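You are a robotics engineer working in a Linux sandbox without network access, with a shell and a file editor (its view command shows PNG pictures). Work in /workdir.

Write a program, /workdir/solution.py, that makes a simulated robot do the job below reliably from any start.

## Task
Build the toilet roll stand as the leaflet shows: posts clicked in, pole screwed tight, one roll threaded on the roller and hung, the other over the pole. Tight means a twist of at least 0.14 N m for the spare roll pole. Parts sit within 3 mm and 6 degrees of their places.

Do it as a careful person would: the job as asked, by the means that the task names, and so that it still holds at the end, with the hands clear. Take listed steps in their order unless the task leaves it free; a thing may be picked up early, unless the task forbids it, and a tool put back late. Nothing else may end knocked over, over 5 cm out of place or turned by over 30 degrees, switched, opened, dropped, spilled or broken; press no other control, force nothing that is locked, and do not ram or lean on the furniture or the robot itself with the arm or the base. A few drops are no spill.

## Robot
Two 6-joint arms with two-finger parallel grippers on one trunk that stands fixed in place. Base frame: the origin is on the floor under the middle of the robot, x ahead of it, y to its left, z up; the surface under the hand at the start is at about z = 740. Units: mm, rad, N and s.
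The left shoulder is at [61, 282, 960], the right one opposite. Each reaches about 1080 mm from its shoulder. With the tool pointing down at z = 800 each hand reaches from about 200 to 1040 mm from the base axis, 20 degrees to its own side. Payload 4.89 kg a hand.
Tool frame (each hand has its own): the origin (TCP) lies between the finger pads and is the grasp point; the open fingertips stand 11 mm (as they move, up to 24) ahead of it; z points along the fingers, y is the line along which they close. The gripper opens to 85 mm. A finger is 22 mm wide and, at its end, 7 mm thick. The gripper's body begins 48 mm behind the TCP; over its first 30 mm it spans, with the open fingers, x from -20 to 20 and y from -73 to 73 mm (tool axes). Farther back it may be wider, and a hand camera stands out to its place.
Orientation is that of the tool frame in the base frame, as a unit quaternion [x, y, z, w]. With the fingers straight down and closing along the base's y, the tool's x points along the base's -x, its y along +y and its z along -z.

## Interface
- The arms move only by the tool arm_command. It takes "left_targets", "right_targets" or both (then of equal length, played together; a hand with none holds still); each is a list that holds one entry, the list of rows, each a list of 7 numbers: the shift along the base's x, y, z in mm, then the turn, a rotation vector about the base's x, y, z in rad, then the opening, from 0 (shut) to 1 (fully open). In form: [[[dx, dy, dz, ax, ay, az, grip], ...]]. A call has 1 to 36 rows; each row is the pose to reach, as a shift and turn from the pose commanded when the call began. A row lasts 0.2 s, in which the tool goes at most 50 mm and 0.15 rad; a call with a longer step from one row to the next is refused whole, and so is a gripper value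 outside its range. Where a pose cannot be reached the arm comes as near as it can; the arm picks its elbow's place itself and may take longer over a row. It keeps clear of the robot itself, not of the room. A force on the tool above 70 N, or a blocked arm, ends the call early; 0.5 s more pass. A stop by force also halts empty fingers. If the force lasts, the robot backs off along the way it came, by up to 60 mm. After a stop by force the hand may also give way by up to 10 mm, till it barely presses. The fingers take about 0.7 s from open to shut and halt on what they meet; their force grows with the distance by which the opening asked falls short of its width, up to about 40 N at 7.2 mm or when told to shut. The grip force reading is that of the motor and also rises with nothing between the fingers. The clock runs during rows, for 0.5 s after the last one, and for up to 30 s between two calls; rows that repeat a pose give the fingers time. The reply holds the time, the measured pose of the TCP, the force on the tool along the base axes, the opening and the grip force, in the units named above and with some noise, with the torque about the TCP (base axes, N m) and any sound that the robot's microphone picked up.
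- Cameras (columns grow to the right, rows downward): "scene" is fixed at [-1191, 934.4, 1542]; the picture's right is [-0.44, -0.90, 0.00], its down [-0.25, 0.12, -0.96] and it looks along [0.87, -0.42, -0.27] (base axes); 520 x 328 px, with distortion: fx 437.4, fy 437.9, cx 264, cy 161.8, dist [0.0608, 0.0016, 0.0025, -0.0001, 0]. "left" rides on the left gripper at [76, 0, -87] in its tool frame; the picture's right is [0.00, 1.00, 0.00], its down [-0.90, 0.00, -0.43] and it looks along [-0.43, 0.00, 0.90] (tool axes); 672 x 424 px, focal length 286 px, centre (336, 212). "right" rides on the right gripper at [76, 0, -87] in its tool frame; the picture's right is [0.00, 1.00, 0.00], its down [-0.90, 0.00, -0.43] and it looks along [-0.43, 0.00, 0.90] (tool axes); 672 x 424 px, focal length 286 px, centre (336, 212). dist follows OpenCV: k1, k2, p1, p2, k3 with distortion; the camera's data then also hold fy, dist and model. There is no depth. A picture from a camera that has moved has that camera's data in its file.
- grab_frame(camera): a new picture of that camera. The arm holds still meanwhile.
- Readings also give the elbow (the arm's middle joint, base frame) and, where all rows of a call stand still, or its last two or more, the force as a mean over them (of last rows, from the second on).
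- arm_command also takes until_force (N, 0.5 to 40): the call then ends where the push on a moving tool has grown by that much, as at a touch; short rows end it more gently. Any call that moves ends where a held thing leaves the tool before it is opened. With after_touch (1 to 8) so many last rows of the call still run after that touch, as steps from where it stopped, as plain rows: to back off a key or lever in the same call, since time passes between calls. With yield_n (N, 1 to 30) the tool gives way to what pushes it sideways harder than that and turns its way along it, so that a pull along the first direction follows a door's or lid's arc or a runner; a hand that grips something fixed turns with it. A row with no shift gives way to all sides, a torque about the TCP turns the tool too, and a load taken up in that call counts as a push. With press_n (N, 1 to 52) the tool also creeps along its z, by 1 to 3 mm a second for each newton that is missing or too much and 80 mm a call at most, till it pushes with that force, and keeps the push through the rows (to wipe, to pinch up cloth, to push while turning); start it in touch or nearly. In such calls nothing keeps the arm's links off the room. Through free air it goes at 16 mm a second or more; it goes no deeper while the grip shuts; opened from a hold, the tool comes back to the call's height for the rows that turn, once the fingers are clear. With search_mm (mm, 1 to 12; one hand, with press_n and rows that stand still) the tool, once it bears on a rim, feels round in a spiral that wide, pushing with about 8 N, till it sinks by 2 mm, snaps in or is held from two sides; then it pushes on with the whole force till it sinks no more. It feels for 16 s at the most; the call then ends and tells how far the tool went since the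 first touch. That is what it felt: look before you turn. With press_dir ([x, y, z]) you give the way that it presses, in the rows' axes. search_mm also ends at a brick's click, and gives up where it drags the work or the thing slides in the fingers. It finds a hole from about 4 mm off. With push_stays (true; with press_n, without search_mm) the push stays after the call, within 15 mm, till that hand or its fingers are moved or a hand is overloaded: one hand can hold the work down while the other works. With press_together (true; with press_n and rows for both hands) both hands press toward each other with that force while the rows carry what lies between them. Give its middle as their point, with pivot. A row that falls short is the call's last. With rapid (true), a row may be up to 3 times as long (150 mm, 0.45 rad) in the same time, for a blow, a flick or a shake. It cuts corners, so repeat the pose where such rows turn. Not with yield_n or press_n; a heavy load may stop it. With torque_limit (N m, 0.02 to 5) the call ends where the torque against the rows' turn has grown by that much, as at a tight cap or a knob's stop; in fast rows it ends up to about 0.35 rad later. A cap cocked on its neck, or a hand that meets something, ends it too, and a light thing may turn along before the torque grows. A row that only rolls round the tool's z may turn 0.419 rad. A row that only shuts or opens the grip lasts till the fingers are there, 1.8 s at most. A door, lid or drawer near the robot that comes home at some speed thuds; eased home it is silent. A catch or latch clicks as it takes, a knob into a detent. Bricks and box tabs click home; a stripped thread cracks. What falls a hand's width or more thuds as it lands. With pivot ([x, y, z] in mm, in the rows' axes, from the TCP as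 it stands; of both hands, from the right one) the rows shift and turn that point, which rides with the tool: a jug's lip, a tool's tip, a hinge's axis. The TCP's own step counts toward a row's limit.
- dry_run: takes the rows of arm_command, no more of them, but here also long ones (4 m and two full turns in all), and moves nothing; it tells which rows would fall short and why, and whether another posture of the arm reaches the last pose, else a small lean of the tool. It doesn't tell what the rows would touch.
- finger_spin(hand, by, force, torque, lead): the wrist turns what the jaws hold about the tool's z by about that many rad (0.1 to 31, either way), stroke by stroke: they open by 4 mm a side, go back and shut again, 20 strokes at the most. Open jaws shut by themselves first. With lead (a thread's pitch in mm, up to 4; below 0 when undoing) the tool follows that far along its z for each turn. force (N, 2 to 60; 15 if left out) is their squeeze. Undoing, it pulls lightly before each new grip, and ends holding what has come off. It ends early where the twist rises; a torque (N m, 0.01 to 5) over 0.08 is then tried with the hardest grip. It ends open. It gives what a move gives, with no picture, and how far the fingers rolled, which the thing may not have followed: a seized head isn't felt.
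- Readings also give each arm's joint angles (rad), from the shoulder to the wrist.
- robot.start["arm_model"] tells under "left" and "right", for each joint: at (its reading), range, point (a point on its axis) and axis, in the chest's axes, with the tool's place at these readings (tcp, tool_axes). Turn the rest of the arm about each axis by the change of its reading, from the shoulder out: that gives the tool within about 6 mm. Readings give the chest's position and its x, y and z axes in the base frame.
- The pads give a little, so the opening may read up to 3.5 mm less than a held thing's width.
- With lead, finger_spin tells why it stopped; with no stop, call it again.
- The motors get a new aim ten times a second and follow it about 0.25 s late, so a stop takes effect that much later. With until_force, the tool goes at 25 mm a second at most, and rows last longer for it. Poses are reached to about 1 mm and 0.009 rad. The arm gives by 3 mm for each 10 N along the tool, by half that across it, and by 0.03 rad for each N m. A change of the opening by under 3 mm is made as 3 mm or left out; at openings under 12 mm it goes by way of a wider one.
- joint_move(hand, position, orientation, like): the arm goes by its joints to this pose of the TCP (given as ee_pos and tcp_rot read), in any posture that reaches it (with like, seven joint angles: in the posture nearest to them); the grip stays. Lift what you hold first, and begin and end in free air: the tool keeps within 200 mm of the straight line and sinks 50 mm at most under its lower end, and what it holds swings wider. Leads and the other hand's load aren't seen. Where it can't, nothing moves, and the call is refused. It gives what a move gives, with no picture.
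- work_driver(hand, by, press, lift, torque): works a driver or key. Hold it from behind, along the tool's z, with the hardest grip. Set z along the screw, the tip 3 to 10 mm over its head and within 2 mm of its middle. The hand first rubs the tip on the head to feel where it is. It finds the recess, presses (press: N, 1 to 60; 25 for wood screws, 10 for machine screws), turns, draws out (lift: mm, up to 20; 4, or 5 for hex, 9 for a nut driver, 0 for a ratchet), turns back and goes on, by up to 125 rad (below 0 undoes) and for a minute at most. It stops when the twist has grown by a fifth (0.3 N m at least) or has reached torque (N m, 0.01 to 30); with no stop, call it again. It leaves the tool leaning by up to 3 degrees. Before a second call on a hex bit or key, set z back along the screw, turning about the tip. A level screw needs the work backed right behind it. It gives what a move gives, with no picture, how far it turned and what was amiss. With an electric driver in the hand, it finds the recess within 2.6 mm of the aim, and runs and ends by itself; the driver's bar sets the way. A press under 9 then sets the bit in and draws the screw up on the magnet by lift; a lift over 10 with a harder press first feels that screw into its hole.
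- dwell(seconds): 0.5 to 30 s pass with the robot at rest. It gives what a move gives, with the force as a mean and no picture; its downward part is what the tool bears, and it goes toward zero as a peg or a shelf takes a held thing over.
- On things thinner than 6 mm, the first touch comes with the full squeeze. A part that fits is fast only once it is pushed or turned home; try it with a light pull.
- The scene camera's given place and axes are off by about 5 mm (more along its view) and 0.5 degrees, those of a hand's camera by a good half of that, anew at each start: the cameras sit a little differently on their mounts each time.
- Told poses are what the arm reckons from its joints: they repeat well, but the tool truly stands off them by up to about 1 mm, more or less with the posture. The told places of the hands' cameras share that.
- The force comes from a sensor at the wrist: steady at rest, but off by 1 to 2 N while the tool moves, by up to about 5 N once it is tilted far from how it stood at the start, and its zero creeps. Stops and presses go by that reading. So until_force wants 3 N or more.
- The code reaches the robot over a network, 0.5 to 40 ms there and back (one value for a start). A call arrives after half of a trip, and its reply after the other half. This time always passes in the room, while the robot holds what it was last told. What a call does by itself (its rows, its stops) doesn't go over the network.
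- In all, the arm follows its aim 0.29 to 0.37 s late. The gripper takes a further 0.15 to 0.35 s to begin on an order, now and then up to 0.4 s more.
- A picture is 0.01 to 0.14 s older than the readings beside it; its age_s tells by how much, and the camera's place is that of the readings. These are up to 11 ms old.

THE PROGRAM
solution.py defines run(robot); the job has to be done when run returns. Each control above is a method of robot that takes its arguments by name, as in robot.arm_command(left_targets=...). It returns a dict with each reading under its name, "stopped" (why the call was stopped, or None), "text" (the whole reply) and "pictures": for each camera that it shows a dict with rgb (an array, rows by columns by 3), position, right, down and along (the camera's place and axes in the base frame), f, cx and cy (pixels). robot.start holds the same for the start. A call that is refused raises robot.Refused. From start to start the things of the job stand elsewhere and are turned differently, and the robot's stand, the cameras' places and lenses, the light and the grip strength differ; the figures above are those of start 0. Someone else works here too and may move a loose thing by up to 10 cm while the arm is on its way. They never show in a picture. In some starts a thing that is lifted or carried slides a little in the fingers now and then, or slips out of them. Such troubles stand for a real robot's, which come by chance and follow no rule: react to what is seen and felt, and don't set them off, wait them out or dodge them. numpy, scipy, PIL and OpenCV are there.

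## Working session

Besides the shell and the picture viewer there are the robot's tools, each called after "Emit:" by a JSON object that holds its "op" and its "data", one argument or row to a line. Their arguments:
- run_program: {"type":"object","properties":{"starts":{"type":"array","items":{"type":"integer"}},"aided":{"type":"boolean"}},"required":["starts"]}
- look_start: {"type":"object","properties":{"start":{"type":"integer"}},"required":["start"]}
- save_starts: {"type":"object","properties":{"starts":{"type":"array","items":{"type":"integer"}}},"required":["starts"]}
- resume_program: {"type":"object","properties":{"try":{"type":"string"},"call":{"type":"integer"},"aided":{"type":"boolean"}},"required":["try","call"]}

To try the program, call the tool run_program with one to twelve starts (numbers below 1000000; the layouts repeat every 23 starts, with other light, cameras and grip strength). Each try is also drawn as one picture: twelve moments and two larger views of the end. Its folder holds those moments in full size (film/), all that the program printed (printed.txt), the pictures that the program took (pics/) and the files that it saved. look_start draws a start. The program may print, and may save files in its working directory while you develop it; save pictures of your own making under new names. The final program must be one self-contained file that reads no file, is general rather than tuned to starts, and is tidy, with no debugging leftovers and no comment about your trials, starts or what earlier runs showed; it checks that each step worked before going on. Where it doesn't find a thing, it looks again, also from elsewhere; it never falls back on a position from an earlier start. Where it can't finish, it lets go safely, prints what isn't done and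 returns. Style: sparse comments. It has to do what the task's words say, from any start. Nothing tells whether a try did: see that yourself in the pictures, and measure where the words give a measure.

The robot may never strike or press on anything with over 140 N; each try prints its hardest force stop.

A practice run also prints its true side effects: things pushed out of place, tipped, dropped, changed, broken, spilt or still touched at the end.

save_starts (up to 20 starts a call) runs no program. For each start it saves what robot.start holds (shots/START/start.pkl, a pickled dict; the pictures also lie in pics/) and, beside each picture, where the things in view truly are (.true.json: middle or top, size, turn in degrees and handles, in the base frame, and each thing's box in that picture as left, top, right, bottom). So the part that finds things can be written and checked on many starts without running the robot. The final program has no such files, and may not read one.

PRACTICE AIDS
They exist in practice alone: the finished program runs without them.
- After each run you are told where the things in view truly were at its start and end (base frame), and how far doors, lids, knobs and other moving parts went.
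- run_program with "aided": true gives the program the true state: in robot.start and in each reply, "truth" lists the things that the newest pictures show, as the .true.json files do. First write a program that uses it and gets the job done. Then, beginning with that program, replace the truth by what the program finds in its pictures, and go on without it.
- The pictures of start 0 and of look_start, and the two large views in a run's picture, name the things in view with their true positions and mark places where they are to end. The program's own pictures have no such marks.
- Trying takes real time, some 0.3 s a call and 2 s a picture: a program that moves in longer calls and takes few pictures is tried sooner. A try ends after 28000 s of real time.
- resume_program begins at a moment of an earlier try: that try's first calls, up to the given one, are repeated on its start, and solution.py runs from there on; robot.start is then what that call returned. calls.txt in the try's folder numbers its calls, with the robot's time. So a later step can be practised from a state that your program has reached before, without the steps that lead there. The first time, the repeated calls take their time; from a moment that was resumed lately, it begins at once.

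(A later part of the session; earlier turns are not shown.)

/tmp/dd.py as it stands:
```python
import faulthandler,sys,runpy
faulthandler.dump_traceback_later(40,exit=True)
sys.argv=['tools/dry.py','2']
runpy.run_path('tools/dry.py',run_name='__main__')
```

```bash
cd /workdir && cat src/d_job.py | sed -n 1,480p
```

```text
# ---------------------------------------------------------------- moving, looking, handling

# parts: each held thing with its pose in the tool frame. origin: the pose that the first of them was taken from.
Hold = namedtuple('Hold', 'hand width parts origin')
CAMERA_AT = np.array([76.0, 0.0, -87.0])
ANY = Plan(None, None, None, 0.0)
# Where fingertips can catch a low part: the place along its axis, its radius there, and in how many directions.
HOOKS = {'rosette': [(8, 8, 12)], 'post': [(14, 8, 2), (-34, 15, 4)], 'pole': [(105, 12, 2), (140, BALL, 2)],
         'roller': [(20, BARREL, 2)]}


def parked(hand):
    return pose([400, 520 * SIDE[hand], 1080], frame(-Z, -X))


def reaches_into(rod, roll):
    points = to_local(roll.T, rod.surface)
    return ((abs(points[:, 2]) < ROLL_HALF) & (np.hypot(points[:, 0], points[:, 1]) < CORE)).any()


class Mover:
    """Moves the hands, and what they hold, among the things on the table."""

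    def __init__(self, robot):
        self.arms = Arms(robot)
        self.cameras = {hand: Camera() for hand in SIDE}
        self.things, self.close_ups = [], []
        self.hold = self.table = None

    @property
    def base(self):
        return self.all('base')[0]

    def all(self, kind):
        return [thing for thing in self.things if thing.kind == kind]

    def loose(self, kind):
        return [thing for thing in self.all(kind) if not thing.fitted]

    def others(self, *parts):
        parts += tuple(self.hold.parts) if self.hold else ()
        return [thing for thing in self.things if thing not in parts]

    def on_table(self, point, margin):
        return all(lo + margin < point[k] < hi - margin for k, (lo, hi) in enumerate(self.table))

    def load(self, hand):
        if self.hold and self.hold.hand == hand:
            return np.vstack([to_world(T, part.skin) for part, T in self.hold.parts.items()])
        return None

    def track(self):
        """Follows the held parts and notices when they are gone."""
        if self.hold:
            hand, width, parts, _ = self.hold
            for part, T in parts.items():
                part.T = self.arms.tool(hand) @ T
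            if self.arms.width(hand) < width - 5 or 'left the tool' in (self.arms.reading['stopped'] or ''):
                self.hold = None
                for part in parts:
                    part.lost = True
                raise Setback(f'the {next(iter(parts)).kind} slipped out of the fingers')

    def move(self, hand, goal, step=30.0, **options):
        stopped = self.arms.move(hand, goal, step, **options)
        self.track()
        if stopped and not options.get('until_force'):
            raise Setback(f'the {hand} arm was {stopped}')
        return stopped

    def shift(self, hand, way, step=30.0, **options):
        return self.move(hand, shifted(self.arms.tool(hand), way), step, **options)

    def go(self, hand, goal, opening=None):
        """Travels to the goal on a free path, with the other arm out of the way."""
        other = 'left' if hand == 'right' else 'right'
        if gap(goal, parked(hand))[0] > 1 and gap(self.arms.tool(other), parked(other))[0] > 30:
            self.go(other, parked(other))
        start, things = self.arms.tool(hand), self.others()
        if opening is not None:
            widths = np.linspace(self.arms.width(hand), opening, 4)
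            here, there = np.min([clearance(hand, np.array([start, goal]), width, things) for width in widths], axis=0)
            if here > there:
                self.arms.fingers(hand, opening)
        legs = route(hand, start, goal, self.arms.width(hand), things, self.load(hand))
        if legs is None:
            raise Setback(f'no free path for the {hand} arm')
        for stop, winding in legs:
            self.move(hand, stop, 24.0, winding=winding)
        if opening is not None:
            self.arms.fingers(hand, opening)
        if not close(self.arms.tool(hand), goal, 2.5, 0.02):
            self.move(hand, goal)


class Finder(Mover):
    """Keeps the places of the things up to date with the hands' cameras."""

    def look(self, hand):
        self.arms.stay(hand)
        self.track()
        picture = self.arms.robot.grab_frame(camera=hand)['pictures'][hand]
        return View(picture, self.arms.tool(hand), self.cameras[hand], self.arms.width(hand))

    def look_at(self, point, distance, slant, hands=SIDE, seen=(), spin=None):
        """A view of the point from about `slant` off the vertical, with the wrist turned to about `spin`."""
        turns = np.array([leaning(0 * Z, Z, way, tilt * DEG, 85, ahead)[:3, :3]
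                          for tilt in (0, 15, 30, 45) for way in around(16) for ahead in (False, True)])
        rays = turns @ unit(np.array([-0.25, 0, 0.97]))
        poses = np.array([pose(point - distance * ray - R @ CAMERA_AT, R) for R, ray in zip(turns, rays)])
        ranked = []
        for hand in hands:
            slack, spins, _ = posture(hand, poses)
            costs = strain(slack) / 4 + abs(np.arccos(-rays[:, 2]) - slant)
            costs += abs(spins) / 8 if spin is None else abs(spins - spin)
            costs += np.linalg.norm(poses[:, :3, 3] - self.arms.tool(hand)[:3, 3], axis=1) / 2000
            ranked += [(cost, hand, i) for i, cost in enumerate(costs) if np.isfinite(cost)]
        screens = [thing for thing in self.others(*seen) if thing.kind != 'base' and thing.distance(point) > 0]
        for margin, (_, hand, i) in itertools.product((25, 2, -np.inf), sorted(ranked)):
            sight = point - np.linspace(20, distance, 16)[:, None] * rays[i]
            if distance_to(sight, screens).min() > margin and clearance(hand, poses[i:i + 1], 85, self.things)[0] > 20:
                self.go(hand, poses[i], 85)
                return self.look(hand)
        if distance > 500:
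            raise Setback('there is no place to look from')
        return self.look_at(point, distance + 100, slant, hands, seen, spin)

    def look_closely(self, part, spot):
        slants = (0.35, 0.8) if part.kind == 'pole' else (0.0, 0.65)
        self.close_ups = [self.look_at(spot, 200 + min(part.size, 100), slant, seen=(part,)) for slant in slants]
        return self.close_ups

    def sweep(self, again=False):
        """Views of the whole table."""
        views = []
        for hand, ys in (('left', (380, 60)), ('right', (-540, -220))):
            for x, z, tilt, y in ((640, 1060, 5, ys[0]), (830, 1040, 20, ys[0]), (830, 1040, 20, ys[1]),
                                  (640, 1060, 5, ys[1])):
                at = np.array([x, y, z]) + again * np.array([40, 130 * SIDE[hand], 20])
                self.go(hand, pose(at, turn(-(tilt + 8 * again) * DEG * Y) @ frame(-Z, -X)), 85)
                views.append(self.look(hand))
        return views

    def collect(self, kinds, views):
        """Adds the things of these kinds to the known ones; looks again if parts are missing."""
        for kind in kinds:
            count, needed = PARTS.get(kind, 1), kind in PARTS or kind == 'base'
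            for again in (False, True):
                views += self.sweep(again) if again else []
                for thing in detect(kind, views, self.things, self.table, [False], count + 2):
                    if len(self.all(kind)) < count and thing.support > 0.28 and apart(thing, self.things):
                        self.things.append(thing)
                if len(self.all(kind)) == count or not needed:
                    break
            else:
                raise Setback(f'a {kind} is nowhere to be seen')

    def survey(self):
        """Finds the table and all on it, and calibrates the cameras on the large things."""
        self.things, views = [], self.sweep()
        for camera in self.cameras.values():
            camera.learn([view for view in views if view.source is camera])
        self.table = find_table(views)
        self.collect(('roll', 'base', 'leaflet', 'pole'), views)
        for hand, (spin, slant, distance) in itertools.product(
                ('right', 'left'), ((0, 0.6, 260), (1.7, 0.2, 300), (-1.7, 0.2, 300))):
            point = self.base.at + 70 * unit((shoulder(hand) - self.base.at) * [1, 1, 0])
            views.append(self.look_at(point, distance, slant, [hand], spin=spin))
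        calibrate(self.all('roll') + [self.base], views)
        self.things = self.all('roll') + self.all('leaflet')
        self.collect(('base', 'pole', 'rack', 'rosette', 'post', 'roller', 'rest'), views)
        roller = self.all('roller')[0]
        cradle = Thing('rest', resting('rest', roller.at[:2], roller.yaw))
        if not self.all('rest') and self.refit(cradle, self.look_closely(roller, roller.at), 6):
            self.things.append(cradle)

    def place(self, thing, T):
        """Notes a thing's new pose; what is fitted to the base goes along with it."""
        for part in self.things:
            if part.fitted and thing.kind == 'base':
                part.T = T @ np.linalg.inv(thing.T) @ part.T
        thing.T = T

    def inspect(self, part):
        """Finds the part: where it is thought to be, near there, or anywhere on the table."""
        others, reach = self.others(part), part.size + 125
        may_topple = part.handled if part.kind == 'post' else part.kind in ('rosette', 'pole', 'roll')
        attitudes = (False, True)[:1 + may_topple]

        def guesses():
            yield Thing(part.kind, part.T)
            for again in (False, True):
                found = detect(part.kind, self.sweep(again), others, self.table, attitudes, 4)
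                yield from [thing for i, thing in enumerate(found) if apart(thing, others + found[:i])][:3]

        for guess in guesses():
            for _ in range(3):
                spot = guess.middle
                area = [(spot[k] - reach, spot[k] + reach) for k in (0, 1)]
                guess = detect(part.kind, self.look_closely(part, spot), others, area, attitudes, 2, guess)[0]
                if guess.support < SURE[part.kind] - 0.1:
                    break
                if np.linalg.norm((guess.middle - spot)[:2]) < 35:
                    if guess.support < SURE[part.kind]:
                        break
                    self.place(part, guess.T)
                    part.leaning = guess.leaning
                    return
        raise Setback(f'a {part.kind} is nowhere to be seen')

    def sighted(self, thing, views, play, doubt=0.05):
        """The thing's pose, if the views show it within about `play` of where it is thought to be."""
        riders = self.all('post') + self.all('pole') if thing.kind == 'base' else []
        group = [thing] + [part for part in riders if part.fitted]
        twins, others = [Thing(part.kind, part.T) for part in group], [t for t in self.things if t not in group]
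        return twins[0].T if fit(twins, views, others, sliding(thing, play, 0.1)) > SURE[thing.kind] - doubt else None

    def refit(self, thing, views, play, doubt=0.05):
        T = self.sighted(thing, views, play, doubt)
        if T is not None:
            self.place(thing, T)
        return T is not None

    def unmoved(self, thing, view):
        T = self.sighted(thing, [view], 5)
        return T is not None and gap(T, thing.T)[0] < 5

    def confirm(self, part, hand):
        """Whether a last look shows the part where the close look found it."""
        view = self.look(hand)
        return self.unmoved(part, view) and self.refit(part, self.close_ups + [view], 2)


class Handler(Finder):
    """Takes parts up and sets them down."""

    def pick(self, part, plan):
        """Takes the part and lifts it; False if a last look shows that the plan no longer fits."""
        hand, grip, planned = plan.hand, plan.grip, part.T
        self.go(hand, backed(grip_pose(part.T, grip), STAND_OFF), grip.opening)
        if not self.confirm(part, hand):
            self.inspect(part)
            if np.linalg.norm(part.at - planned[:3, 3]) > 4 or abs(part.axis @ planned[:3, 2]) < 0.99:
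                return False
            self.place(part, shifted(planned, part.at - planned[:3, 3]))
            self.go(hand, backed(grip_pose(part.T, grip), STAND_OFF), grip.opening)
        tool = grip_pose(part.T, grip)
        self.move(hand, backed(tool, 45))
        self.move(hand, tool, 4.0, until_force=5)
        if gap(self.arms.tool(hand), tool)[0] < 2.5:
            width = self.arms.fingers(hand, 0)
            if abs(width - grip.width) < 4:
                held = np.linalg.inv(grip.G)
                self.hold, part.handled = Hold(hand, width, {part: held}, tool @ held), True
                self.shift(hand, LIFT * Z, 8.0)
                return True
        part.lost, part.handled, part.misses = True, True, part.misses + 1
        self.let_go(hand, grip.opening)
        raise Setback(f'the fingers missed the {part.kind}')

    def let_go(self, hand, opening=None):
        self.track()
        opening = opening or self.hold.width + 14
        self.hold = None
        self.arms.fingers(hand, opening)
        self.move(hand, backed(self.arms.tool(hand), RETREAT), 12.0)

    def tool_for(self, part, T):
        return T @ np.linalg.inv(self.hold.parts[part])

    def lower(self, part, goal, free, force=4.0, beyond=4.0):
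        """Lowers the held part, slowly from `free` above the goal, till it touches; returns its height then."""
        hand, tool = self.hold.hand, self.tool_for(part, goal)
        if not self.move(hand, shifted(tool, free * Z), 4.0, until_force=force + 2):
            self.move(hand, shifted(tool, -beyond * Z), 1.5, until_force=force)
        return part.at[2] - goal[2, 3]

    def put_down(self, part, goal):
        self.go(self.hold.hand, shifted(self.tool_for(part, goal), LIFT * Z))
        self.lower(part, goal, 15, beyond=15.0)
        self.let_go(self.hold.hand)
        part.T, part.leaning, part.put_back = goal, False, False

    def free_places(self, part, toppled):
        """Resting poses on the bare table, the handiest first."""
        (x0, x1), (y0, y1) = self.table
        model = Thing(part.kind, resting(part.kind, (0, 0), 0, toppled))
        reach = np.linalg.norm(model.surface[:, :2], axis=1).max()
        edge = reach + (60 if model.lying and part.kind == 'roll' else 20)
        spots = grid((x0 + edge, x1 - edge), (y0 + edge, y1 - edge), TABLE + 8, 30).reshape(-1, 3)
        room = distance_to(spots, self.others(part), 200) - reach
        radius = np.min([np.linalg.norm((spots - shoulder(hand))[:, :2], axis=1) for hand in SIDE], axis=0)
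        costs = np.linalg.norm(spots - part.at, axis=1) / 4 + abs(radius - 730) / 2 - np.minimum(room, 70) * 2
        order, taken = np.argsort(costs), []
        for spot in spots[order][room[order] > 12]:
            if all(np.linalg.norm(spot - other) > 55 for other in taken):
                taken.append(spot)
                yield [resting(part.kind, spot[:2], bearing(way), toppled) for way in around(12 if model.lying else 1)]

    def plan_staging(self, part, rate, toppled=None, ignoring=()):
        """A move of the part to a free place for which `rate` has a plan; it stays as it lies unless told."""
        grips, others = moving_grips(part), self.others(part, *ignoring)
        toppled = part.toppled and part.kind != 'rosette' if toppled is None else toppled
        for places in itertools.islice(self.free_places(part, toppled), 20):
            plans = [(rate(Thing(part.kind, T)), T) for T in places]
            best = None
            for onward, T in sorted((pair for pair in plans if pair[0]), key=lambda pair: pair[0].cost)[:4]:
                plan = plan_move(part, grips, set_downs(part, T), LIFT, others)
                if plan and (not best or plan.cost + onward.cost < best.cost):
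                    best = plan._replace(cost=plan.cost + onward.cost)
            if best:
                return best
        return None

    def stage(self, part, rate, toppled=None):
        """Sets the part down where `rate` has a plan for it; else moves a neighbour away or rakes the part out."""
        def away(thing):
            return np.linalg.norm(thing.at - part.at) > 280 and ANY

        mover, plan = part, self.plan_staging(part, rate, toppled)
        near = [thing for thing in self.others(part) if thing.kind in PARTS and not thing.fitted and not away(thing)]
        if not plan and near and self.plan_staging(part, rate, toppled, near):
            for mover in sorted(near, key=lambda thing: distance_to(part.surface, [thing], 300).min()):
                if self.plan_staging(mover, away):
                    self.inspect(mover)
                    plan = self.plan_staging(mover, away)
                    break
        if not plan:
            for roll in near:
                if part.kind == 'roller' and roll.kind == 'roll' and roll.lying and reaches_into(part, roll):
                    return self.draw_out(part, roll)
            if not self.rake(part):
                raise Setback(f'there is no way to take the {part.kind}')
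        elif self.pick(mover, plan):
            self.put_down(mover, plan.goal)

    def rakes(self, part):
        """Yields cost, hand and the tool's poses for drawing a low part along with the shut fingertips."""
        hooks = [(part.at + station * part.axis + radius * Z, turn((part.yaw + np.pi / 2) * Z) @ way)
                 for station, radius, count in HOOKS[part.kind] for way in around(count)]
        others = self.others(part)
        for (top, way), distance in itertools.product(hooks, (60, 30)):
            end = part.middle + distance * way
            room = [distance_to(part.surface + share * distance * way, others, 30).min() for share in (0.5, 1)]
            if min(room) < -1 or not self.on_table(end, 60):
                continue
            remote = min(np.linalg.norm(end - shoulder(hand)) for hand in SIDE)
            shapes = np.array(list(itertools.product((0, 0.4, -0.4, 0.8, -0.8), np.array([0, 25, 40, 52, 62]) * DEG,
                                                     (0, 1), (2, 4, 9), range(6, 45, 4))))
            starts = np.array([leaning(top - behind * way - depth * Z, Z, turn(skew * Z) @ -way, tilt, 0, ahead)
                               for skew, tilt, ahead, depth, behind in shapes])
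            ends = shifted(starts, (distance + shapes[:, 4:] - 6) * way)
            for hand in SIDE:
                costs = strain(np.minimum(posture(hand, starts)[0], posture(hand, shifted(starts, 40 * Z))[0]))
                costs += abs(shapes) @ [1, 0.5, 0, -0.2, 0.03] + remote / 40 - room[1] / 15
                for i in np.argsort(costs)[:np.isfinite(costs).sum()]:
                    poses = np.array([shifted(starts[i], 40 * Z), starts[i], ends[i], shifted(ends[i], 40 * Z)])
                    if (clearance(hand, poses[:2], 0, [part]).min() > 0.5
                            and clearance(hand, poses, 0, others).min() > 0.8):
                        yield costs[i], hand, poses
                        break

    def rake(self, part):
        """Draws a low part into the open; False if there is no way to."""
        low = part.kind == 'rosette' or (part.kind != 'roll' and part.lying)
        options, part.misses = list(self.rakes(part)) if low else [], 0
        if not options:
            return False
        _, hand, (above, start, end, _) = min(options, key=lambda option: option[0])
        self.go(hand, above, 0)
        self.move(hand, start, 3.0, until_force=5)
        self.shift(hand, (end - start)[:3, 3], 4.0, until_force=15)
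        part.T = shifted(part.T, (self.arms.tool(hand) - start)[:3, 3] * [0.7, 0.7, 0])
        self.shift(hand, 40 * Z, 8.0)
        return True

    def fetch(self, parts, planner):
        """Takes one of the parts in a grip for which the planner has a goal; returns the part and its plan."""
        def direct(part):
            touching = distance_to(part.surface, self.others(part)).min() < 2
            askew = touching or part.leaning or part.put_back or part.middle[2] > TABLE + 14
            return None if askew and part.kind in ('post', 'roller') else planner(part, self.others(part))

        def ease(part):
            plan = direct(part)
            return not part.handled, plan.cost if plan else 100 + part.at[0]

        part = min(parts, key=ease)
        toppled = False if part.kind == 'roll' else None
        for _ in range(8):
            self.inspect(part)
            if part.misses > 1 and self.rake(part):
                continue
            plan = direct(part)
            if not plan:
                self.stage(part, lambda moved: planner(moved, self.others(part)), toppled)
            elif self.pick(part, plan):
                return part, plan
        raise Setback(f'the {part.kind} could not be taken')

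    def clear_hands(self):
        """Puts back what is held, and draws the hands away from the work."""
        if self.hold:
            hand, _, parts, origin = self.hold
            self.shift(hand, 15 * Z, 5.0)
            part = next(iter(parts))
            self.put_down(part, origin)
            part.put_back = True
        for hand in SIDE:
            if self.arms.tool(hand)[2, 3] < 1000:
                self.arms.fingers(hand, max(self.arms.width(hand) + 12, 36))
                for _ in range(2):
                    if not self.arms.move(hand, backed(self.arms.tool(hand), 40), 8.0):
                        break

    def landed(self, parts):
        """Whether parts that slipped over their places have dropped into them."""
        if any(part.home is None or np.linalg.norm((part.at - part.home[:3, 3])[:2]) > 25 for part in parts):
            return False
        for part in parts:
            part.T = part.home
        part = parts[0]
        return self.refit(part, self.look_closely(part, part.middle), 11 if part.kind == 'roll' else 3, doubt=-0.05)

    def draw_out(self, roller, roll):
        """Feels for the roller at the ends of the lying roll, draws it out and lets it down."""
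        options = []
        for out, hand in itertools.product((roll.axis, -roll.axis), SIDE):
            tool = leaning(roll.at + (ROLL_HALF + 25) * out - 17 * Z, Z, -out, 12 * DEG, 23, False)
            poses = np.array([backed(tool, STAND_OFF)] + [shifted(tool, d * out) for d in (0, 50, 100, 150)])
            cost = strain(posture(hand, poses)[0].min()) - 2 * np.sign((roller.at - roll.at) @ out)
            safe = self.on_table(roll.at + 170 * out, 10)
            if safe and np.isfinite(cost) and clearance(hand, poses, 45, self.others(roller, roll)).min() > 3:
                options.append((cost, hand, poses))
        for _, hand, (above, tool, *_, clear) in sorted(options, key=lambda option: option[0]):
            self.go(hand, above, 45)
            self.move(hand, tool, 4.0, until_force=5)
            if self.arms.fingers(hand, 0) > 3:
                self.arms.move(hand, shifted(clear, 4 * Z), 5.0, until_force=12)
                self.arms.shift(hand, -36 * Z, 4.0, until_force=4)
                roller.T = resting('roller', self.arms.tool(hand)[:2, 3] - (clear - tool)[:2, 3] / 3, roll.yaw)
                return self.let_go(hand, 45)
            self.let_go(hand, 45)

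    def recover(self):
        """Frees the hands and finds what has gone astray."""
        self.clear_hands()
        strays = sorted((part for part in self.things if part.lost), key=lambda part: part.kind == 'roller')
        if strays and self.landed(strays):
            for part in strays:
                part.fitted, part.lost, part.leaning = True, False, False
            return
        for part in strays:
            part.T, part.fitted, part.home = propped(Thing(part.kind, part.T), []).T, False, None
        for part in strays:
            if part.kind == 'roller' and strays[0].kind == 'roll' and strays[0].lying:
                self.draw_out(part, strays[0])
            self.inspect(part)
        for part in strays:
            part.lost = False


# ---------------------------------------------------------------- the job

SPARE_RELEASE = POLE_HEIGHT + 3 + 14 - ROLL_HALF
BALL_GRIP = 147.0
SHALLOW = ((0, 14), (22, 14))
ROLLER_RELEASE, ROLL_SHORT = 20.0, 8.0
RINGS = [0 * X] + [radius * way for radius, count in ((1.8, 6), (3.8, 10), (5.8, 14)) for way in around(count)]


def seat(base, kind, x=0.0):
    """Where a part belongs on the base."""
    middle = sum(SOCKETS) / 2
    return base @ {'rosette': pose([x, 0, 0]), 'post': pose([x, 0, POST_SEAT]), 'pole': pose([STUD, 0, 0]),
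                   'roller': pose([middle, 0, ROLLER_SEAT], frame(X, Z)),
                   'hung': pose([middle, 0, ROLLER_SEAT + BARREL - CORE], frame(X, Z)),
                   'spare': pose([STUD, 0, ROLL_HALF])}[kind]
```

```bash
cd /workdir && which python python3; python -c "import cv2;print(cv2.__version__)"; python3 -c "import cv2;print(cv2.__version__)"; echo $PYTHONPATH; ps aux | grep -c dry.py; timeout 100 python3 -u /tmp/dd.py 2>&1 | tail -40
```

```text
/bin/python
/bin/python3
4.12.0
4.12.0
1
Timeout (0:00:40)!
Thread 0x00007f162b719780 (most recent call first):
  <invalid frame>
```

```bash
cd /workdir && sed -n 480,932p src/d_job.py
```

```text
                   'spare': pose([STUD, 0, ROLL_HALF])}[kind]


def within_reach(base):
    """Whether the arms can do every step with the base at this pose."""
    standing = Thing('pole', pose())
    steps = [('rosette', rosette_grips()[::6], seat(base, 'rosette', x), 35) for x in SOCKETS]
    steps += [('post', post_grips(), seat(base, 'post', x), 35) for x in SOCKETS]
    steps += [('pole', pole_grips(standing)[:1], seat(base, 'pole'), 40),
              ('roller', roller_grips(), seat(base, 'roller'), 90),
              ('roll', roll_grips(SHALLOW)[::5], shifted(seat(base, 'pole'), SPARE_RELEASE * Z), 95)]
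    for kind, grips, goal, rise in steps:
        places = (alike(kind, goal)[:, None] @ np.array([grip.G for grip in grips])).reshape(-1, 4, 4)
        places = places[(abs(places[:, 2, 1]) < 0.12) & (places[:, 2, 2] < -0.3)]
        if not any((np.minimum(posture(hand, places)[0], posture(hand, shifted(places, rise * Z))[0]) > 0.12).any()
                   for hand in SIDE):
            return False
    return True


class Job(Handler):
    def hover(self, part, goal, rise):
        """Brings the held part over its goal on the base; returns the goal as a look from there gives it."""
        base, relative = self.base, np.linalg.inv(self.base.T) @ goal
        self.go(self.hold.hand, shifted(self.tool_for(part, goal), rise * Z))
        seen = self.sighted(base, [self.look(self.hold.hand)], 2.5)
        if seen is None or gap(seen @ relative, goal)[0] > 4:
            base.lost = True
            raise Setback('the base is not where it was')
        twist = np.r_[seen[:3, 3] - base.at, swivel(base.T, seen) * Z]
        self.place(base, moved(base.T, twist / 2, base.at))
        return base.T @ relative

    def release(self, part, T, opening=None):
        """Lets the part go at its place, and makes sure that it stays there."""
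        hand = self.hold.hand
        self.let_go(hand, opening)
        part.T = T
        if not self.refit(part, [self.look(hand)], 3) and not self.refit(part, self.look_closely(part, part.middle), 3):
            part.lost = True
            raise Setback(f'the {part.kind} did not stay in its place')
        part.T, part.fitted, part.leaning = T, True, False

    def bring_base_near(self):
        base = self.base
        for _ in range(5):
            if within_reach(base.T):
                return
            ways = [sign * base.T[:3, k] for k in (0, 1) for sign in (1, -1)]
            pulls = [(distance + 8, way) for distance in range(5, 160, 5) for way in ways if way[0] < 0.3]
            distance, way = next(((d, w) for d, w in pulls if within_reach(shifted(base.T, (d - 8) * w))), (0, X))
            if not distance:
                break
            path = [Thing('base', shifted(base.T, d * way)) for d in spaced(0, distance, 30)]

            def room(thing):
                return distance_to(thing.surface, path).min()

            blocking = [thing for thing in self.things if thing.kind in PARTS and room(thing) < 4]
            if blocking:
                self.inspect(blocking[0])
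                self.stage(blocking[0], lambda moved: room(moved) > 30 and ANY)
            else:
                self.drag_base(way, distance)
        raise Setback('the base is out of reach')

    def drag_base(self, way, distance):
        base, options = self.base, []
        for x, tilt, k, sense, ahead in itertools.product(SOCKETS, (0, 20, 35), (0, 1), (1, -1), (False, True)):
            toward, width = sense * base.T[:3, k], (20, 16)[k]
            corner = to_world(base.T, np.array([[x, 0, 3.0]]))[0] - lead(tilt * DEG, 12) * toward
            tool = leaning(corner, Z, toward, tilt * DEG, width, ahead)
            poses = np.array([tool, backed(tool, STAND_OFF), shifted(tool, distance * way)])
            for hand in SIDE:
                cost = strain(posture(hand, poses)[0].min()) + tilt * DEG + 2 * abs(toward @ way) + (x < -50) * 3
                if np.isfinite(cost) and clearance(hand, poses, 40, self.others(base)).min() > 5:
                    options.append((cost, hand, width, np.linalg.inv(base.T) @ tool))
        if not options:
            raise Setback('there is no way to take hold of the base')
        _, hand, width, G = min(options, key=lambda option: option[0])
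        self.go(hand, backed(base.T @ G, STAND_OFF), 40)
        if self.refit(base, [self.look(hand)], 2.5):
            self.move(hand, backed(base.T @ G, 30))
            self.move(hand, base.T @ G, 4.0, until_force=5)
            if abs(self.arms.fingers(hand, 0) - width) < 4:
                self.arms.shift(hand, distance * way, 5.0, until_force=35)
                base.T = shifted(base.T, (self.arms.tool(hand) - base.T @ G)[:3, 3] * [1, 1, 0])
            self.let_go(hand, 40)
        self.inspect(base)

    def fit_rosette(self, x):
        part, plan = self.fetch(self.loose('rosette'), lambda part, others: plan_move(
            part, rosette_grips(), alike('rosette', seat(self.base.T, 'rosette', x)), 35, others))
        goal = self.hover(part, plan.goal, 35)
        for offset in RINGS:
            if self.lower(part, shifted(goal, offset), SOCKET_TOP + 5) < 9:
                return self.release(part, goal)
            self.shift(plan.hand, 5 * Z, 5.0)
        raise Setback('the rosette does not go over its socket')

    def fit_post(self, x):
        def standing():
            return [post for post in self.all('post') if post.fitted and abs(to_local(self.base.T, post.at)[0] - x) < 9]

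        if not standing():
            self.set_post(x)
        if 'snap' not in self.arms.heard:
            self.click_post(standing()[0])

    def set_post(self, x):
        part, plan = self.fetch(self.loose('post'), lambda part, others: plan_move(
            part, post_grips(part.toppled), alike('post', seat(self.base.T, 'post', x)), 35, others))
        part.home, self.arms.heard = plan.goal, ''
        goal = self.hover(part, plan.goal, 35)
        for offset in ((0, 0), (2.2, 0), (-2.2, 0), (0, 1.8), (0, -1.8), (4.4, 0), (-4.4, 0)):
            height = self.lower(part, shifted(goal, goal[:3, :2] @ offset), 22, force=8)
            if height > 5:
                height -= self.wiggle(part, 10 * DEG, 5)
            if 5 < height < 12.5:
                height -= self.wiggle(part, 5 * DEG, 12)
            if height < 7.5:
                return self.release(part, goal, 38)
            self.shift(plan.hand, 6 * Z, 6.0)
        raise Setback('the post does not enter its socket')

    def wiggle(self, part, angle, push):
        """Turns the held part to and fro under a push, so that its peg finds the slot; returns how far it sank."""
        hand, tool, at = self.hold.hand, self.arms.tool(self.hold.hand), part.at
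        angles = np.interp(np.arange(1, 25), (0, 6, 18, 24), (0, angle, -angle, 0))
        self.arms.play(hand, np.array([turned(tool, a * Z, at) for a in angles]), press_n=push, press_dir=[0, 0, -1])
        self.track()
        return at[2] - part.at[2]

    def click_post(self, post):
        """Presses on both prongs with the fingertips till the snap is heard."""
        top, options = shifted(post.T, 51 * Z), []
        for tilt, sense, ahead in itertools.product(np.array([0, 15, 30, 42]) * DEG, (1, -1), (False, True)):
            way = sense * top[:3, 0]
            tool = leaning(top[:3, 3] - (0 if tilt else 11) * way, Z, way, tilt, 13, ahead)
            poses = np.array([shifted(tool, d * Z) for d in (5, 25)])
            for hand in SIDE:
                cost = strain(posture(hand, poses)[0].min()) + 2 * tilt + 0.3 * ahead
                if np.isfinite(cost) and clearance(hand, poses, 13, self.things).min() > 3:
                    options.append((cost, hand, tool))
        if not options:
            raise Setback('there is no way to press on the post')
        _, hand, tool = min(options, key=lambda option: option[0])
        self.go(hand, shifted(tool, 25 * Z), 13)
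        if not self.move(hand, shifted(tool, -5 * Z), 2.0, until_force=5):
            post.lost, post.home = True, None
            raise Setback('the post is not in its socket')
        for force in (20, 30, 40, 52):
            self.arms.stay(hand, 8, press_n=force, press_dir=[0, 0, -1])
            if 'snap' in self.arms.heard:
                break
        self.shift(hand, 45 * Z, 8.0)
        if 'snap' not in self.arms.heard:
            raise Setback('the post did not click')

    def fit_pole(self):
        if self.loose('pole'):
            self.set_pole()
        self.screw_pole()

    def set_pole(self):
        part, plan = self.fetch(self.loose('pole'), lambda part, others: plan_move(
            part, pole_grips(part), alike('pole', seat(self.base.T, 'pole')), 45, others))
        part.home, origin = shifted(plan.goal, 5 * Z), self.hold.origin
        for rack in self.all('rack'):
            if rack.distance(part.at - LIFT * Z) < 5:
                self.hold = self.hold._replace(origin=shifted(origin, (rack.at - part.at) * [0.5, 0.5, 0]))
        goal, height = self.hover(part, plan.goal, 45), 0
        for offset in RINGS:
            if not 2.5 < height < STUD_TOP + 3 and (abs(self.feel_foot(part, goal)) > 4 or offset.any()):
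                self.find_lean(part, goal)
            height = self.lower(part, shifted(goal, offset), STUD_TOP + 6)
            if 2.5 < height < 9:
                self.arms.fingers(plan.hand, self.hold.width + 6)
                return self.release(part, shifted(goal, 5 * Z), 50)
            self.shift(plan.hand, max(STUD_TOP + 5 - height, 5) * Z, 5.0)
        raise Setback('the pole does not go onto its stud')

    def feel_foot(self, pole, goal):
        """Stands the held pole beside the stud, and returns how far it has slid in the fingers."""
        hand, beside = self.hold.hand, shifted(goal, 24 * self.base.T[:3, 1])
        self.move(hand, shifted(self.tool_for(pole, beside), 45 * Z), 8.0)
        slid = self.lower(pole, beside, 8)
        self.hold.parts[pole] = np.linalg.inv(self.arms.tool(hand)) @ shifted(pole.T, -slid * Z)
        self.shift(hand, 28 * Z, 8.0)
        return slid

    def find_lean(self, pole, goal):
        """Looks whether the held pole has swung between the pads."""
        hand = self.hold.hand
        for _ in range(3):
            tool, twin = self.arms.tool(hand), Thing('pole', pole.T)
            across, arm = tool[:3, 1], pole.middle - tool_grip_point(tool, self.hold.width)
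            swing, slide = np.r_[np.cross(across, arm), across], np.r_[np.cross(across, Z), 0 * Z]
            support = fit([twin], [self.look(hand)], self.others(), np.array([0.2 * swing, 4 * slide]))
            if support < SURE['pole'] - 0.08 or np.linalg.norm(twin.at - pole.at) < 3.5:
                return
            self.hold.parts[pole] = np.linalg.inv(tool) @ twin.T
            self.feel_foot(pole, goal)

    def screw_pole(self):
        pole = self.all('pole')[0]
        hand = min(SIDE, key=lambda hand: np.linalg.norm(pole.at - shoulder(hand)))
        tool = pose(pole.at + BALL_GRIP * Z, frame(-Z, shoulder(hand) - pole.at))
        self.go(hand, backed(tool, 40), 60)
        self.move(hand, tool, 4.0, until_force=5)
        tight = False
        for _ in range(5):
            self.arms.call('finger_spin', hand=hand, by=12.5, force=30, torque=0.25, lead=1.25)
            tight = 'rose to the torque' in self.arms.reading['text']
            if tight or self.arms.width(hand) < 20:
                break
        self.arms.asked[hand] = 0
        self.let_go(hand, 50)
        if not tight:
            pole.lost, pole.home = True, None
            raise Setback('the pole does not tighten')
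        views, pole.T = self.look_closely(pole, pole.middle), seat(self.base.T, 'pole')
        self.refit(self.base, views, 2.5)
        twin = Thing('pole', pole.T)
        fit([twin], views, self.others(pole), np.eye(6)[:3] * [[1], [1], [5]])
        pole.T = shifted(pole.T, (twin.at[2] - BASE_TOP) * Z)
        if pole.at[2] > BASE_TOP + 3:
            raise Setback('the pole is not screwed home')

    def threading(self, hand, grip, roll, others):
        """The cost and the tool's poses before and after the roller has gone through the lying roll; or None."""
        options = []
        for sense in (1, -1):
            end = pose(roll.at + Z, frame(sense * roll.axis, Z)) @ grip.G
            inward = unit((roll.at - end[:3, 3]) * [1, 1, 0])
            end = shifted(end, -ROLL_SHORT * inward)
            poses = np.array([shifted(end, -d * inward) for d in (0, 45, 90, 135)] + [shifted(end, 35 * Z)])
            load = to_world(np.linalg.inv(grip.G), SKINS['roller'])
            cost = strain(posture(hand, poses)[0].min())
            safe = self.on_table(roll.at + 130 * inward, 80) and self.on_table(roll.at - 170 * inward, 30)
            if safe and np.isfinite(cost) and clearance(hand, poses, grip.width, others, load).min() > 8:
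                options.append((cost, poses[3], end))
        return min(options, key=lambda option: option[0], default=None)

    def lay_roll(self, roller, goals):
        """Lays a roll on its side where a hand that can hang the roller can also thread it."""
        grip = roller_grips()[0]
        hands = [hand for hand in SIDE if (posture(hand, shifted(goals[[0, 24]] @ grip.G, 70 * Z))[0] > 0.05).any()]
        roll = min(self.loose('roll'), key=lambda roll: (not roll.lying, roll.at[0]))

        def threadable(moved):
            ways = [self.threading(hand, grip, moved, self.others(roll, roller)) for hand in hands]
            return min((ANY._replace(cost=way[0]) for way in ways if way), key=lambda plan: plan.cost, default=None)

        for _ in range(5):
            self.inspect(roll)
            if roll.lying and not roll.leaning and threadable(roll):
                return roll
            self.stage(roll, threadable, True)
        raise Setback('no roll could be laid on its side')

    def thread(self, roll, before, end):
        """Passes the held roller through the lying roll and lifts both."""
        hand = self.hold.hand
        self.go(hand, before)
        roll.lost = True
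        self.move(hand, end, 4.0, until_force=5)
        self.hold.parts[roll], roll.lost = np.linalg.inv(shifted(self.arms.tool(hand), 8 * Z)) @ roll.T, False
        self.shift(hand, 35 * Z, 5.0)

    def unthread(self, roll, before, end):
        hand = self.hold.hand
        self.shift(hand, 20 * Z, 5.0)
        self.go(hand, shifted(end, 35 * Z))
        self.move(hand, end, 3.0, until_force=5)
        del self.hold.parts[roll]
        roll.lost = True
        self.move(hand, before, 5.0)

    def lower_into_forks(self, roller, roll, goal):
        """The roll passes between the posts first; then the roller is moved along to its own place."""
        hand = self.hold.hand
        if not self.unmoved(roll, self.look(hand)):
            raise Setback('the roll is not on the roller')
        inward = unit((goal[:3, 3] - self.tool_for(roller, goal)[:3, 3]) * [1, 1, 0])
        goal = shifted(self.hover(roller, shifted(goal, -ROLL_SHORT * inward), 68), ROLL_SHORT * inward)
        self.move(hand, shifted(self.tool_for(roller, goal), 9 * Z - ROLL_SHORT * inward), 3.0, until_force=4)
        for offset in (1.2, -1.3, 3.5, -4) if roller.at[2] < goal[2, 3] + 12 else ():
            if self.lower(roller, shifted(goal, offset * inward), 9, force=3, beyond=0) < 2.6:
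                self.hold, roller.T, roll.T = None, roller.home, shifted(roll.home, ROLL_SHORT * inward)
                # Fingertips that catch in the core as they open come free when they narrow again.
                for opening in (36, 27):
                    self.arms.fingers(hand, opening)
                self.shift(hand, 3 * Z - 8 * inward, 4.0)
                return self.let_go(hand, 27)
            self.shift(hand, 5 * Z, 5.0)
        raise Setback('the roller does not go between the forks')

    def fit_hung(self):
        if self.loose('roller'):
            self.hang_roll()
        self.centre('hung')

    def hang_roll(self):
        roller = self.all('roller')[0]
        goals = alike('roller', shifted(seat(self.base.T, 'roller'), ROLLER_RELEASE * Z))
        roll = self.lay_roll(roller, goals)
        _, plan = self.fetch([roller], lambda part, others: plan_move(
            part, roller_grips(), goals, 70, others,
            extra=lambda hand, grip: self.threading(hand, grip, roll, self.others(roll, roller))))
        _, before, end = self.threading(plan.hand, plan.grip, roll, self.others(roll))
        self.thread(roll, before, end)
        roller.home, roll.home = seat(self.base.T, 'roller'), seat(self.base.T, 'hung')
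        try:
            self.lower_into_forks(roller, roll, plan.goal)
        except Setback:
            if self.hold:
                self.unthread(roll, before, end)
            raise
        if not self.refit(roll, self.look_closely(roll, roll.at), 6):
            roll.lost = roller.lost = True
            raise Setback('the roll does not hang in the forks')
        roller.fitted = roll.fitted = True

    def fit_spare(self):
        if self.loose('roll'):
            self.set_spare()
        self.centre('spare')

    def set_spare(self):
        pole = self.all('pole')[0]
        goals = alike('roll', shifted(seat(self.base.T, 'pole'), SPARE_RELEASE * Z))
        roll, plan = self.fetch(self.loose('roll'), lambda part, others: plan_move(
            part, roll_grips(SHALLOW), goals, 95, [thing for thing in others if thing is not pole]))
        roll.home = seat(self.base.T, 'spare')
        goal = self.hover(roll, plan.goal, 95)
        for offset in RINGS[:7]:
            self.move(plan.hand, shifted(self.tool_for(roll, goal), 95 * Z + 3 * offset), 8.0)
            self.move(plan.hand, shifted(self.tool_for(roll, goal), 3 * offset), 4.0, until_force=4)
            if roll.at[2] < goal[2, 3] + 20:
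                break
            self.shift(plan.hand, 8 * Z, 8.0)
        else:
            raise Setback('the spare roll does not go over the pole')
        self.let_go(plan.hand)
        roll.T = roll.home
        if not self.refit(roll, self.look_closely(roll, roll.at), 11):
            roll.lost = True
            raise Setback('the spare roll did not stay over the pole')
        roll.fitted = True

    def centre(self, kind, tolerance=1.1):
        roll = min(self.all('roll'), key=lambda roll: np.linalg.norm(roll.at - seat(self.base.T, kind)[:3, 3]))
        for attempt in range(7):
            hands = sorted(SIDE, key=lambda hand: np.linalg.norm(self.arms.tool(hand)[:3, 3] - roll.at))
            views = [self.look_at(roll.at, 270, slant, [hand], (roll,))
                     for hand, slant in ((hands[0], 0.5), (hands[0], 0.0), (hands[1], 0.0))]
            if not (self.refit(self.base, views, 2.5) and self.refit(roll, views, 9)):
                raise Setback(f'the {kind} roll is not at its place')
            miss = (seat(self.base.T, kind)[:3, 3] - roll.at) * [1, 1, 0]
            slack = tolerance + 0.2 * attempt
            if kind == 'hung':
                along = self.base.T[:3, 0] * (miss @ self.base.T[:3, 0])
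                swung = np.linalg.norm(along) < slack < np.linalg.norm(miss) - 0.7
                miss = 2 * (miss - along) if swung and any(self.pushes(roll, miss - along)) else along
            if np.linalg.norm(miss) < slack:
                return
            self.nudge(roll, miss)
        raise Setback(f'the {kind} roll is not in the middle')

    def pushes(self, roll, miss):
        """Yields cost, hand and the tool's poses for pushing the roll by `miss` with the side of the shut fingers."""
        way = unit(miss)
        target, points = Thing('roll', shifted(roll.T, miss)), hand_balls(0)[0]
        for tilt, sense, ahead in itertools.product((0, 12, 24, 34), (1, -1), (False, True)):
            height = 62 - 1.2 * tilt if sense > 0 else 62 + tilt
            if roll.lying:
                height = 75 + 36 * abs(way @ roll.axis)
            tool = leaning([*(target.at - 100 * way)[:2], BASE_TOP + height], Z, sense * way, tilt * DEG, 0, ahead)
            fingers = to_world(tool, np.vstack([spaced(points[i], points[i] - 40 * Z, 1.0) for i in (0, 20)]))
            for _ in range(12):
                advance = target.distance(fingers).min()
                tool, fingers = shifted(tool, advance * way), fingers + advance * way
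            start = shifted(tool, -miss - 6 * way)
            poses = np.array([tool, start, backed(start, 45)])
            for hand in SIDE:
                cost = strain(posture(hand, poses)[0].min()) + tilt * DEG * (1 if sense > 0 else 3)
                if (np.isfinite(cost) and clearance(hand, poses, 0, self.others(roll)).min() > 3
                        and clearance(hand, poses[1:], 0, [roll]).min() > 2.5):
                    yield cost, hand, poses

    def nudge(self, roll, miss):
        """Pushes the roll by `miss`, or, where there is no room for that, by as much of it as can be done."""
        for angle in np.array([0, 15, -15, 30, -30, 45, -45, 60, -60][:1 if roll.lying else None]) * DEG:
            share = np.cos(angle) * turn(angle * Z) @ miss
            options = list(self.pushes(roll, share))
            if options:
                break
        else:
            raise Setback('there is no way to push the roll')
        _, hand, (tool, start, above) = min(options, key=lambda option: option[0])
        self.go(hand, above, 0)
        self.move(hand, start, 4.0, until_force=5)
        self.move(hand, tool, 1.0, until_force=6)
        roll.T = shifted(roll.T, share)
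        self.move(hand, start, 5.0)
        self.move(hand, above, 12.0)

    def steps(self):
        yield 'finding the parts', self.survey
        yield 'drawing the base within reach', self.bring_base_near
        sockets = sorted(SOCKETS, key=lambda x: -seat(self.base.T, 'post', x)[0, 3])
        for x in sockets:
            yield 'a rosette', functools.partial(self.fit_rosette, x)
        for x in sockets:
            yield 'a post', functools.partial(self.fit_post, x)
        yield 'the pole', self.fit_pole
        yield 'the hung roll', self.fit_hung
        yield 'the spare roll', self.fit_spare
        yield 'the last check', functools.partial(self.centre, 'hung', 2.0)

    def persist(self, step):
        """Tries a step till it works; returns the last setback if it doesn't."""
        setback = None
        for _ in range(10):
            try:
                if setback:
                    self.recover()
                step()
                return None
            except Setback as why:
                setback = why
                self.report(why)
        return setback

    def report(self, why):
        print(f'Trying again: {why}.')

    def build(self):
        for name, step in self.steps():
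            setback = self.persist(step)
            if setback:
                print(f'Not done: {name} and all that follows, as {setback}.')
                self.persist(self.clear_hands)
                break
        else:
            print('The stand is built.')
        for hand in SIDE:
            self.persist(lambda: self.go(hand, parked(hand)))


def run(robot):
    Job(robot).build()
```

```bash
cd /workdir && cat > /tmp/dd.py <<'E'
import signal,sys,runpy,traceback,os
def h(sig,fr):
    print('----'); 
    for f in traceback.extract_stack(fr)[4:]: print(f.name,f.lineno,end=' | ')
    print()
    f=fr
    while f:
        if 's' in f.f_locals or 'self' in f.f_locals:
            o=f.f_locals.get('self',f.f_locals.get('s'))
            if hasattr(o,'log'): print(o.log); break
        f=f.f_back
    sys.stdout.flush()
signal.signal(signal.SIGALRM,h); signal.setitimer(signal.ITIMER_REAL,25,25)
sys.argv=['tools/dry.py']+sys.argv[1:]
runpy.run_path('tools/dry.py',run_name='__main__')
E
timeout 80 python3 -u /tmp/dd.py 2 2>&1 | tail -40; diff src/d_job.py src_bak8/d_job.py
```

```text
----
<module> 92 | build 1952 | persist 1940 | fit_hung 1812 | hang_roll 1819 | fetch 1430 | stage 1356 | plan_staging 1339 | <lambda> 1430 | <lambda> 1819 | plan_move 598 | clearance 396 | distance_to 314 | distance 285 | distance 142 | outside 109 | _amax 43 | 
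['rosette:r25/25(0.4)', 'rosette:r50/50(3.9)', 'post:l48/45(1.3)', 'post:l0/3(2.2)>[732. 172.]', 'post:r44/52(2.2)', 'HIGH-post[ 790. -167. 1060.]', 'pole:r32/32(1.6)', 'roll:l36/54(1.0)>[705. 175.]']
----
<module> 92 | build 1952 | persist 1940 | fit_hung 1812 | hang_roll 1819 | fetch 1430 | stage 1354 | plan_staging 1339 | <lambda> 1430 | <lambda> 1820 | roller_grips 494 | <lambda> 1 | 
['rosette:r25/25(0.4)', 'rosette:r50/50(3.9)', 'post:l48/45(1.3)', 'post:l0/3(2.2)>[732. 172.]', 'post:r44/52(2.2)', 'HIGH-post[ 790. -167. 1060.]', 'pole:r32/32(1.6)', 'roll:l36/54(1.0)>[705. 175.]']
----
<module> 92 | build 1952 | persist 1940 | fit_hung 1812 | hang_roll 1819 | fetch 1430 | stage 1356 | plan_staging 1339 | <lambda> 1430 | <lambda> 1819 | plan_move 600 | <lambda> 1821 | threading 1745 | frame 45 | unit 24 | norm 2829 | 
['rosette:r25/25(0.4)', 'rosette:r50/50(3.9)', 'post:l48/45(1.3)', 'post:l0/3(2.2)>[732. 172.]', 'post:r44/52(2.2)', 'HIGH-post[ 790. -167. 1060.]', 'pole:r32/32(1.6)', 'roll:l36/54(1.0)>[705. 175.]']
434,435c434
<             safe = self.on_table(roll.at + 170 * out, 10)
<             if safe and np.isfinite(cost) and clearance(hand, poses, 45, self.others(roller, roll)).min() > 3:
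---
>             if np.isfinite(cost) and clearance(hand, poses, 45, self.others(roller, roll)).min() > 3:
719c718
<             safe = self.on_table(roll.at + 130 * inward, 80) and self.on_table(roll.at - 170 * inward, 30)
---
>             safe = self.on_table(roll.at + 130 * inward, 80)
```

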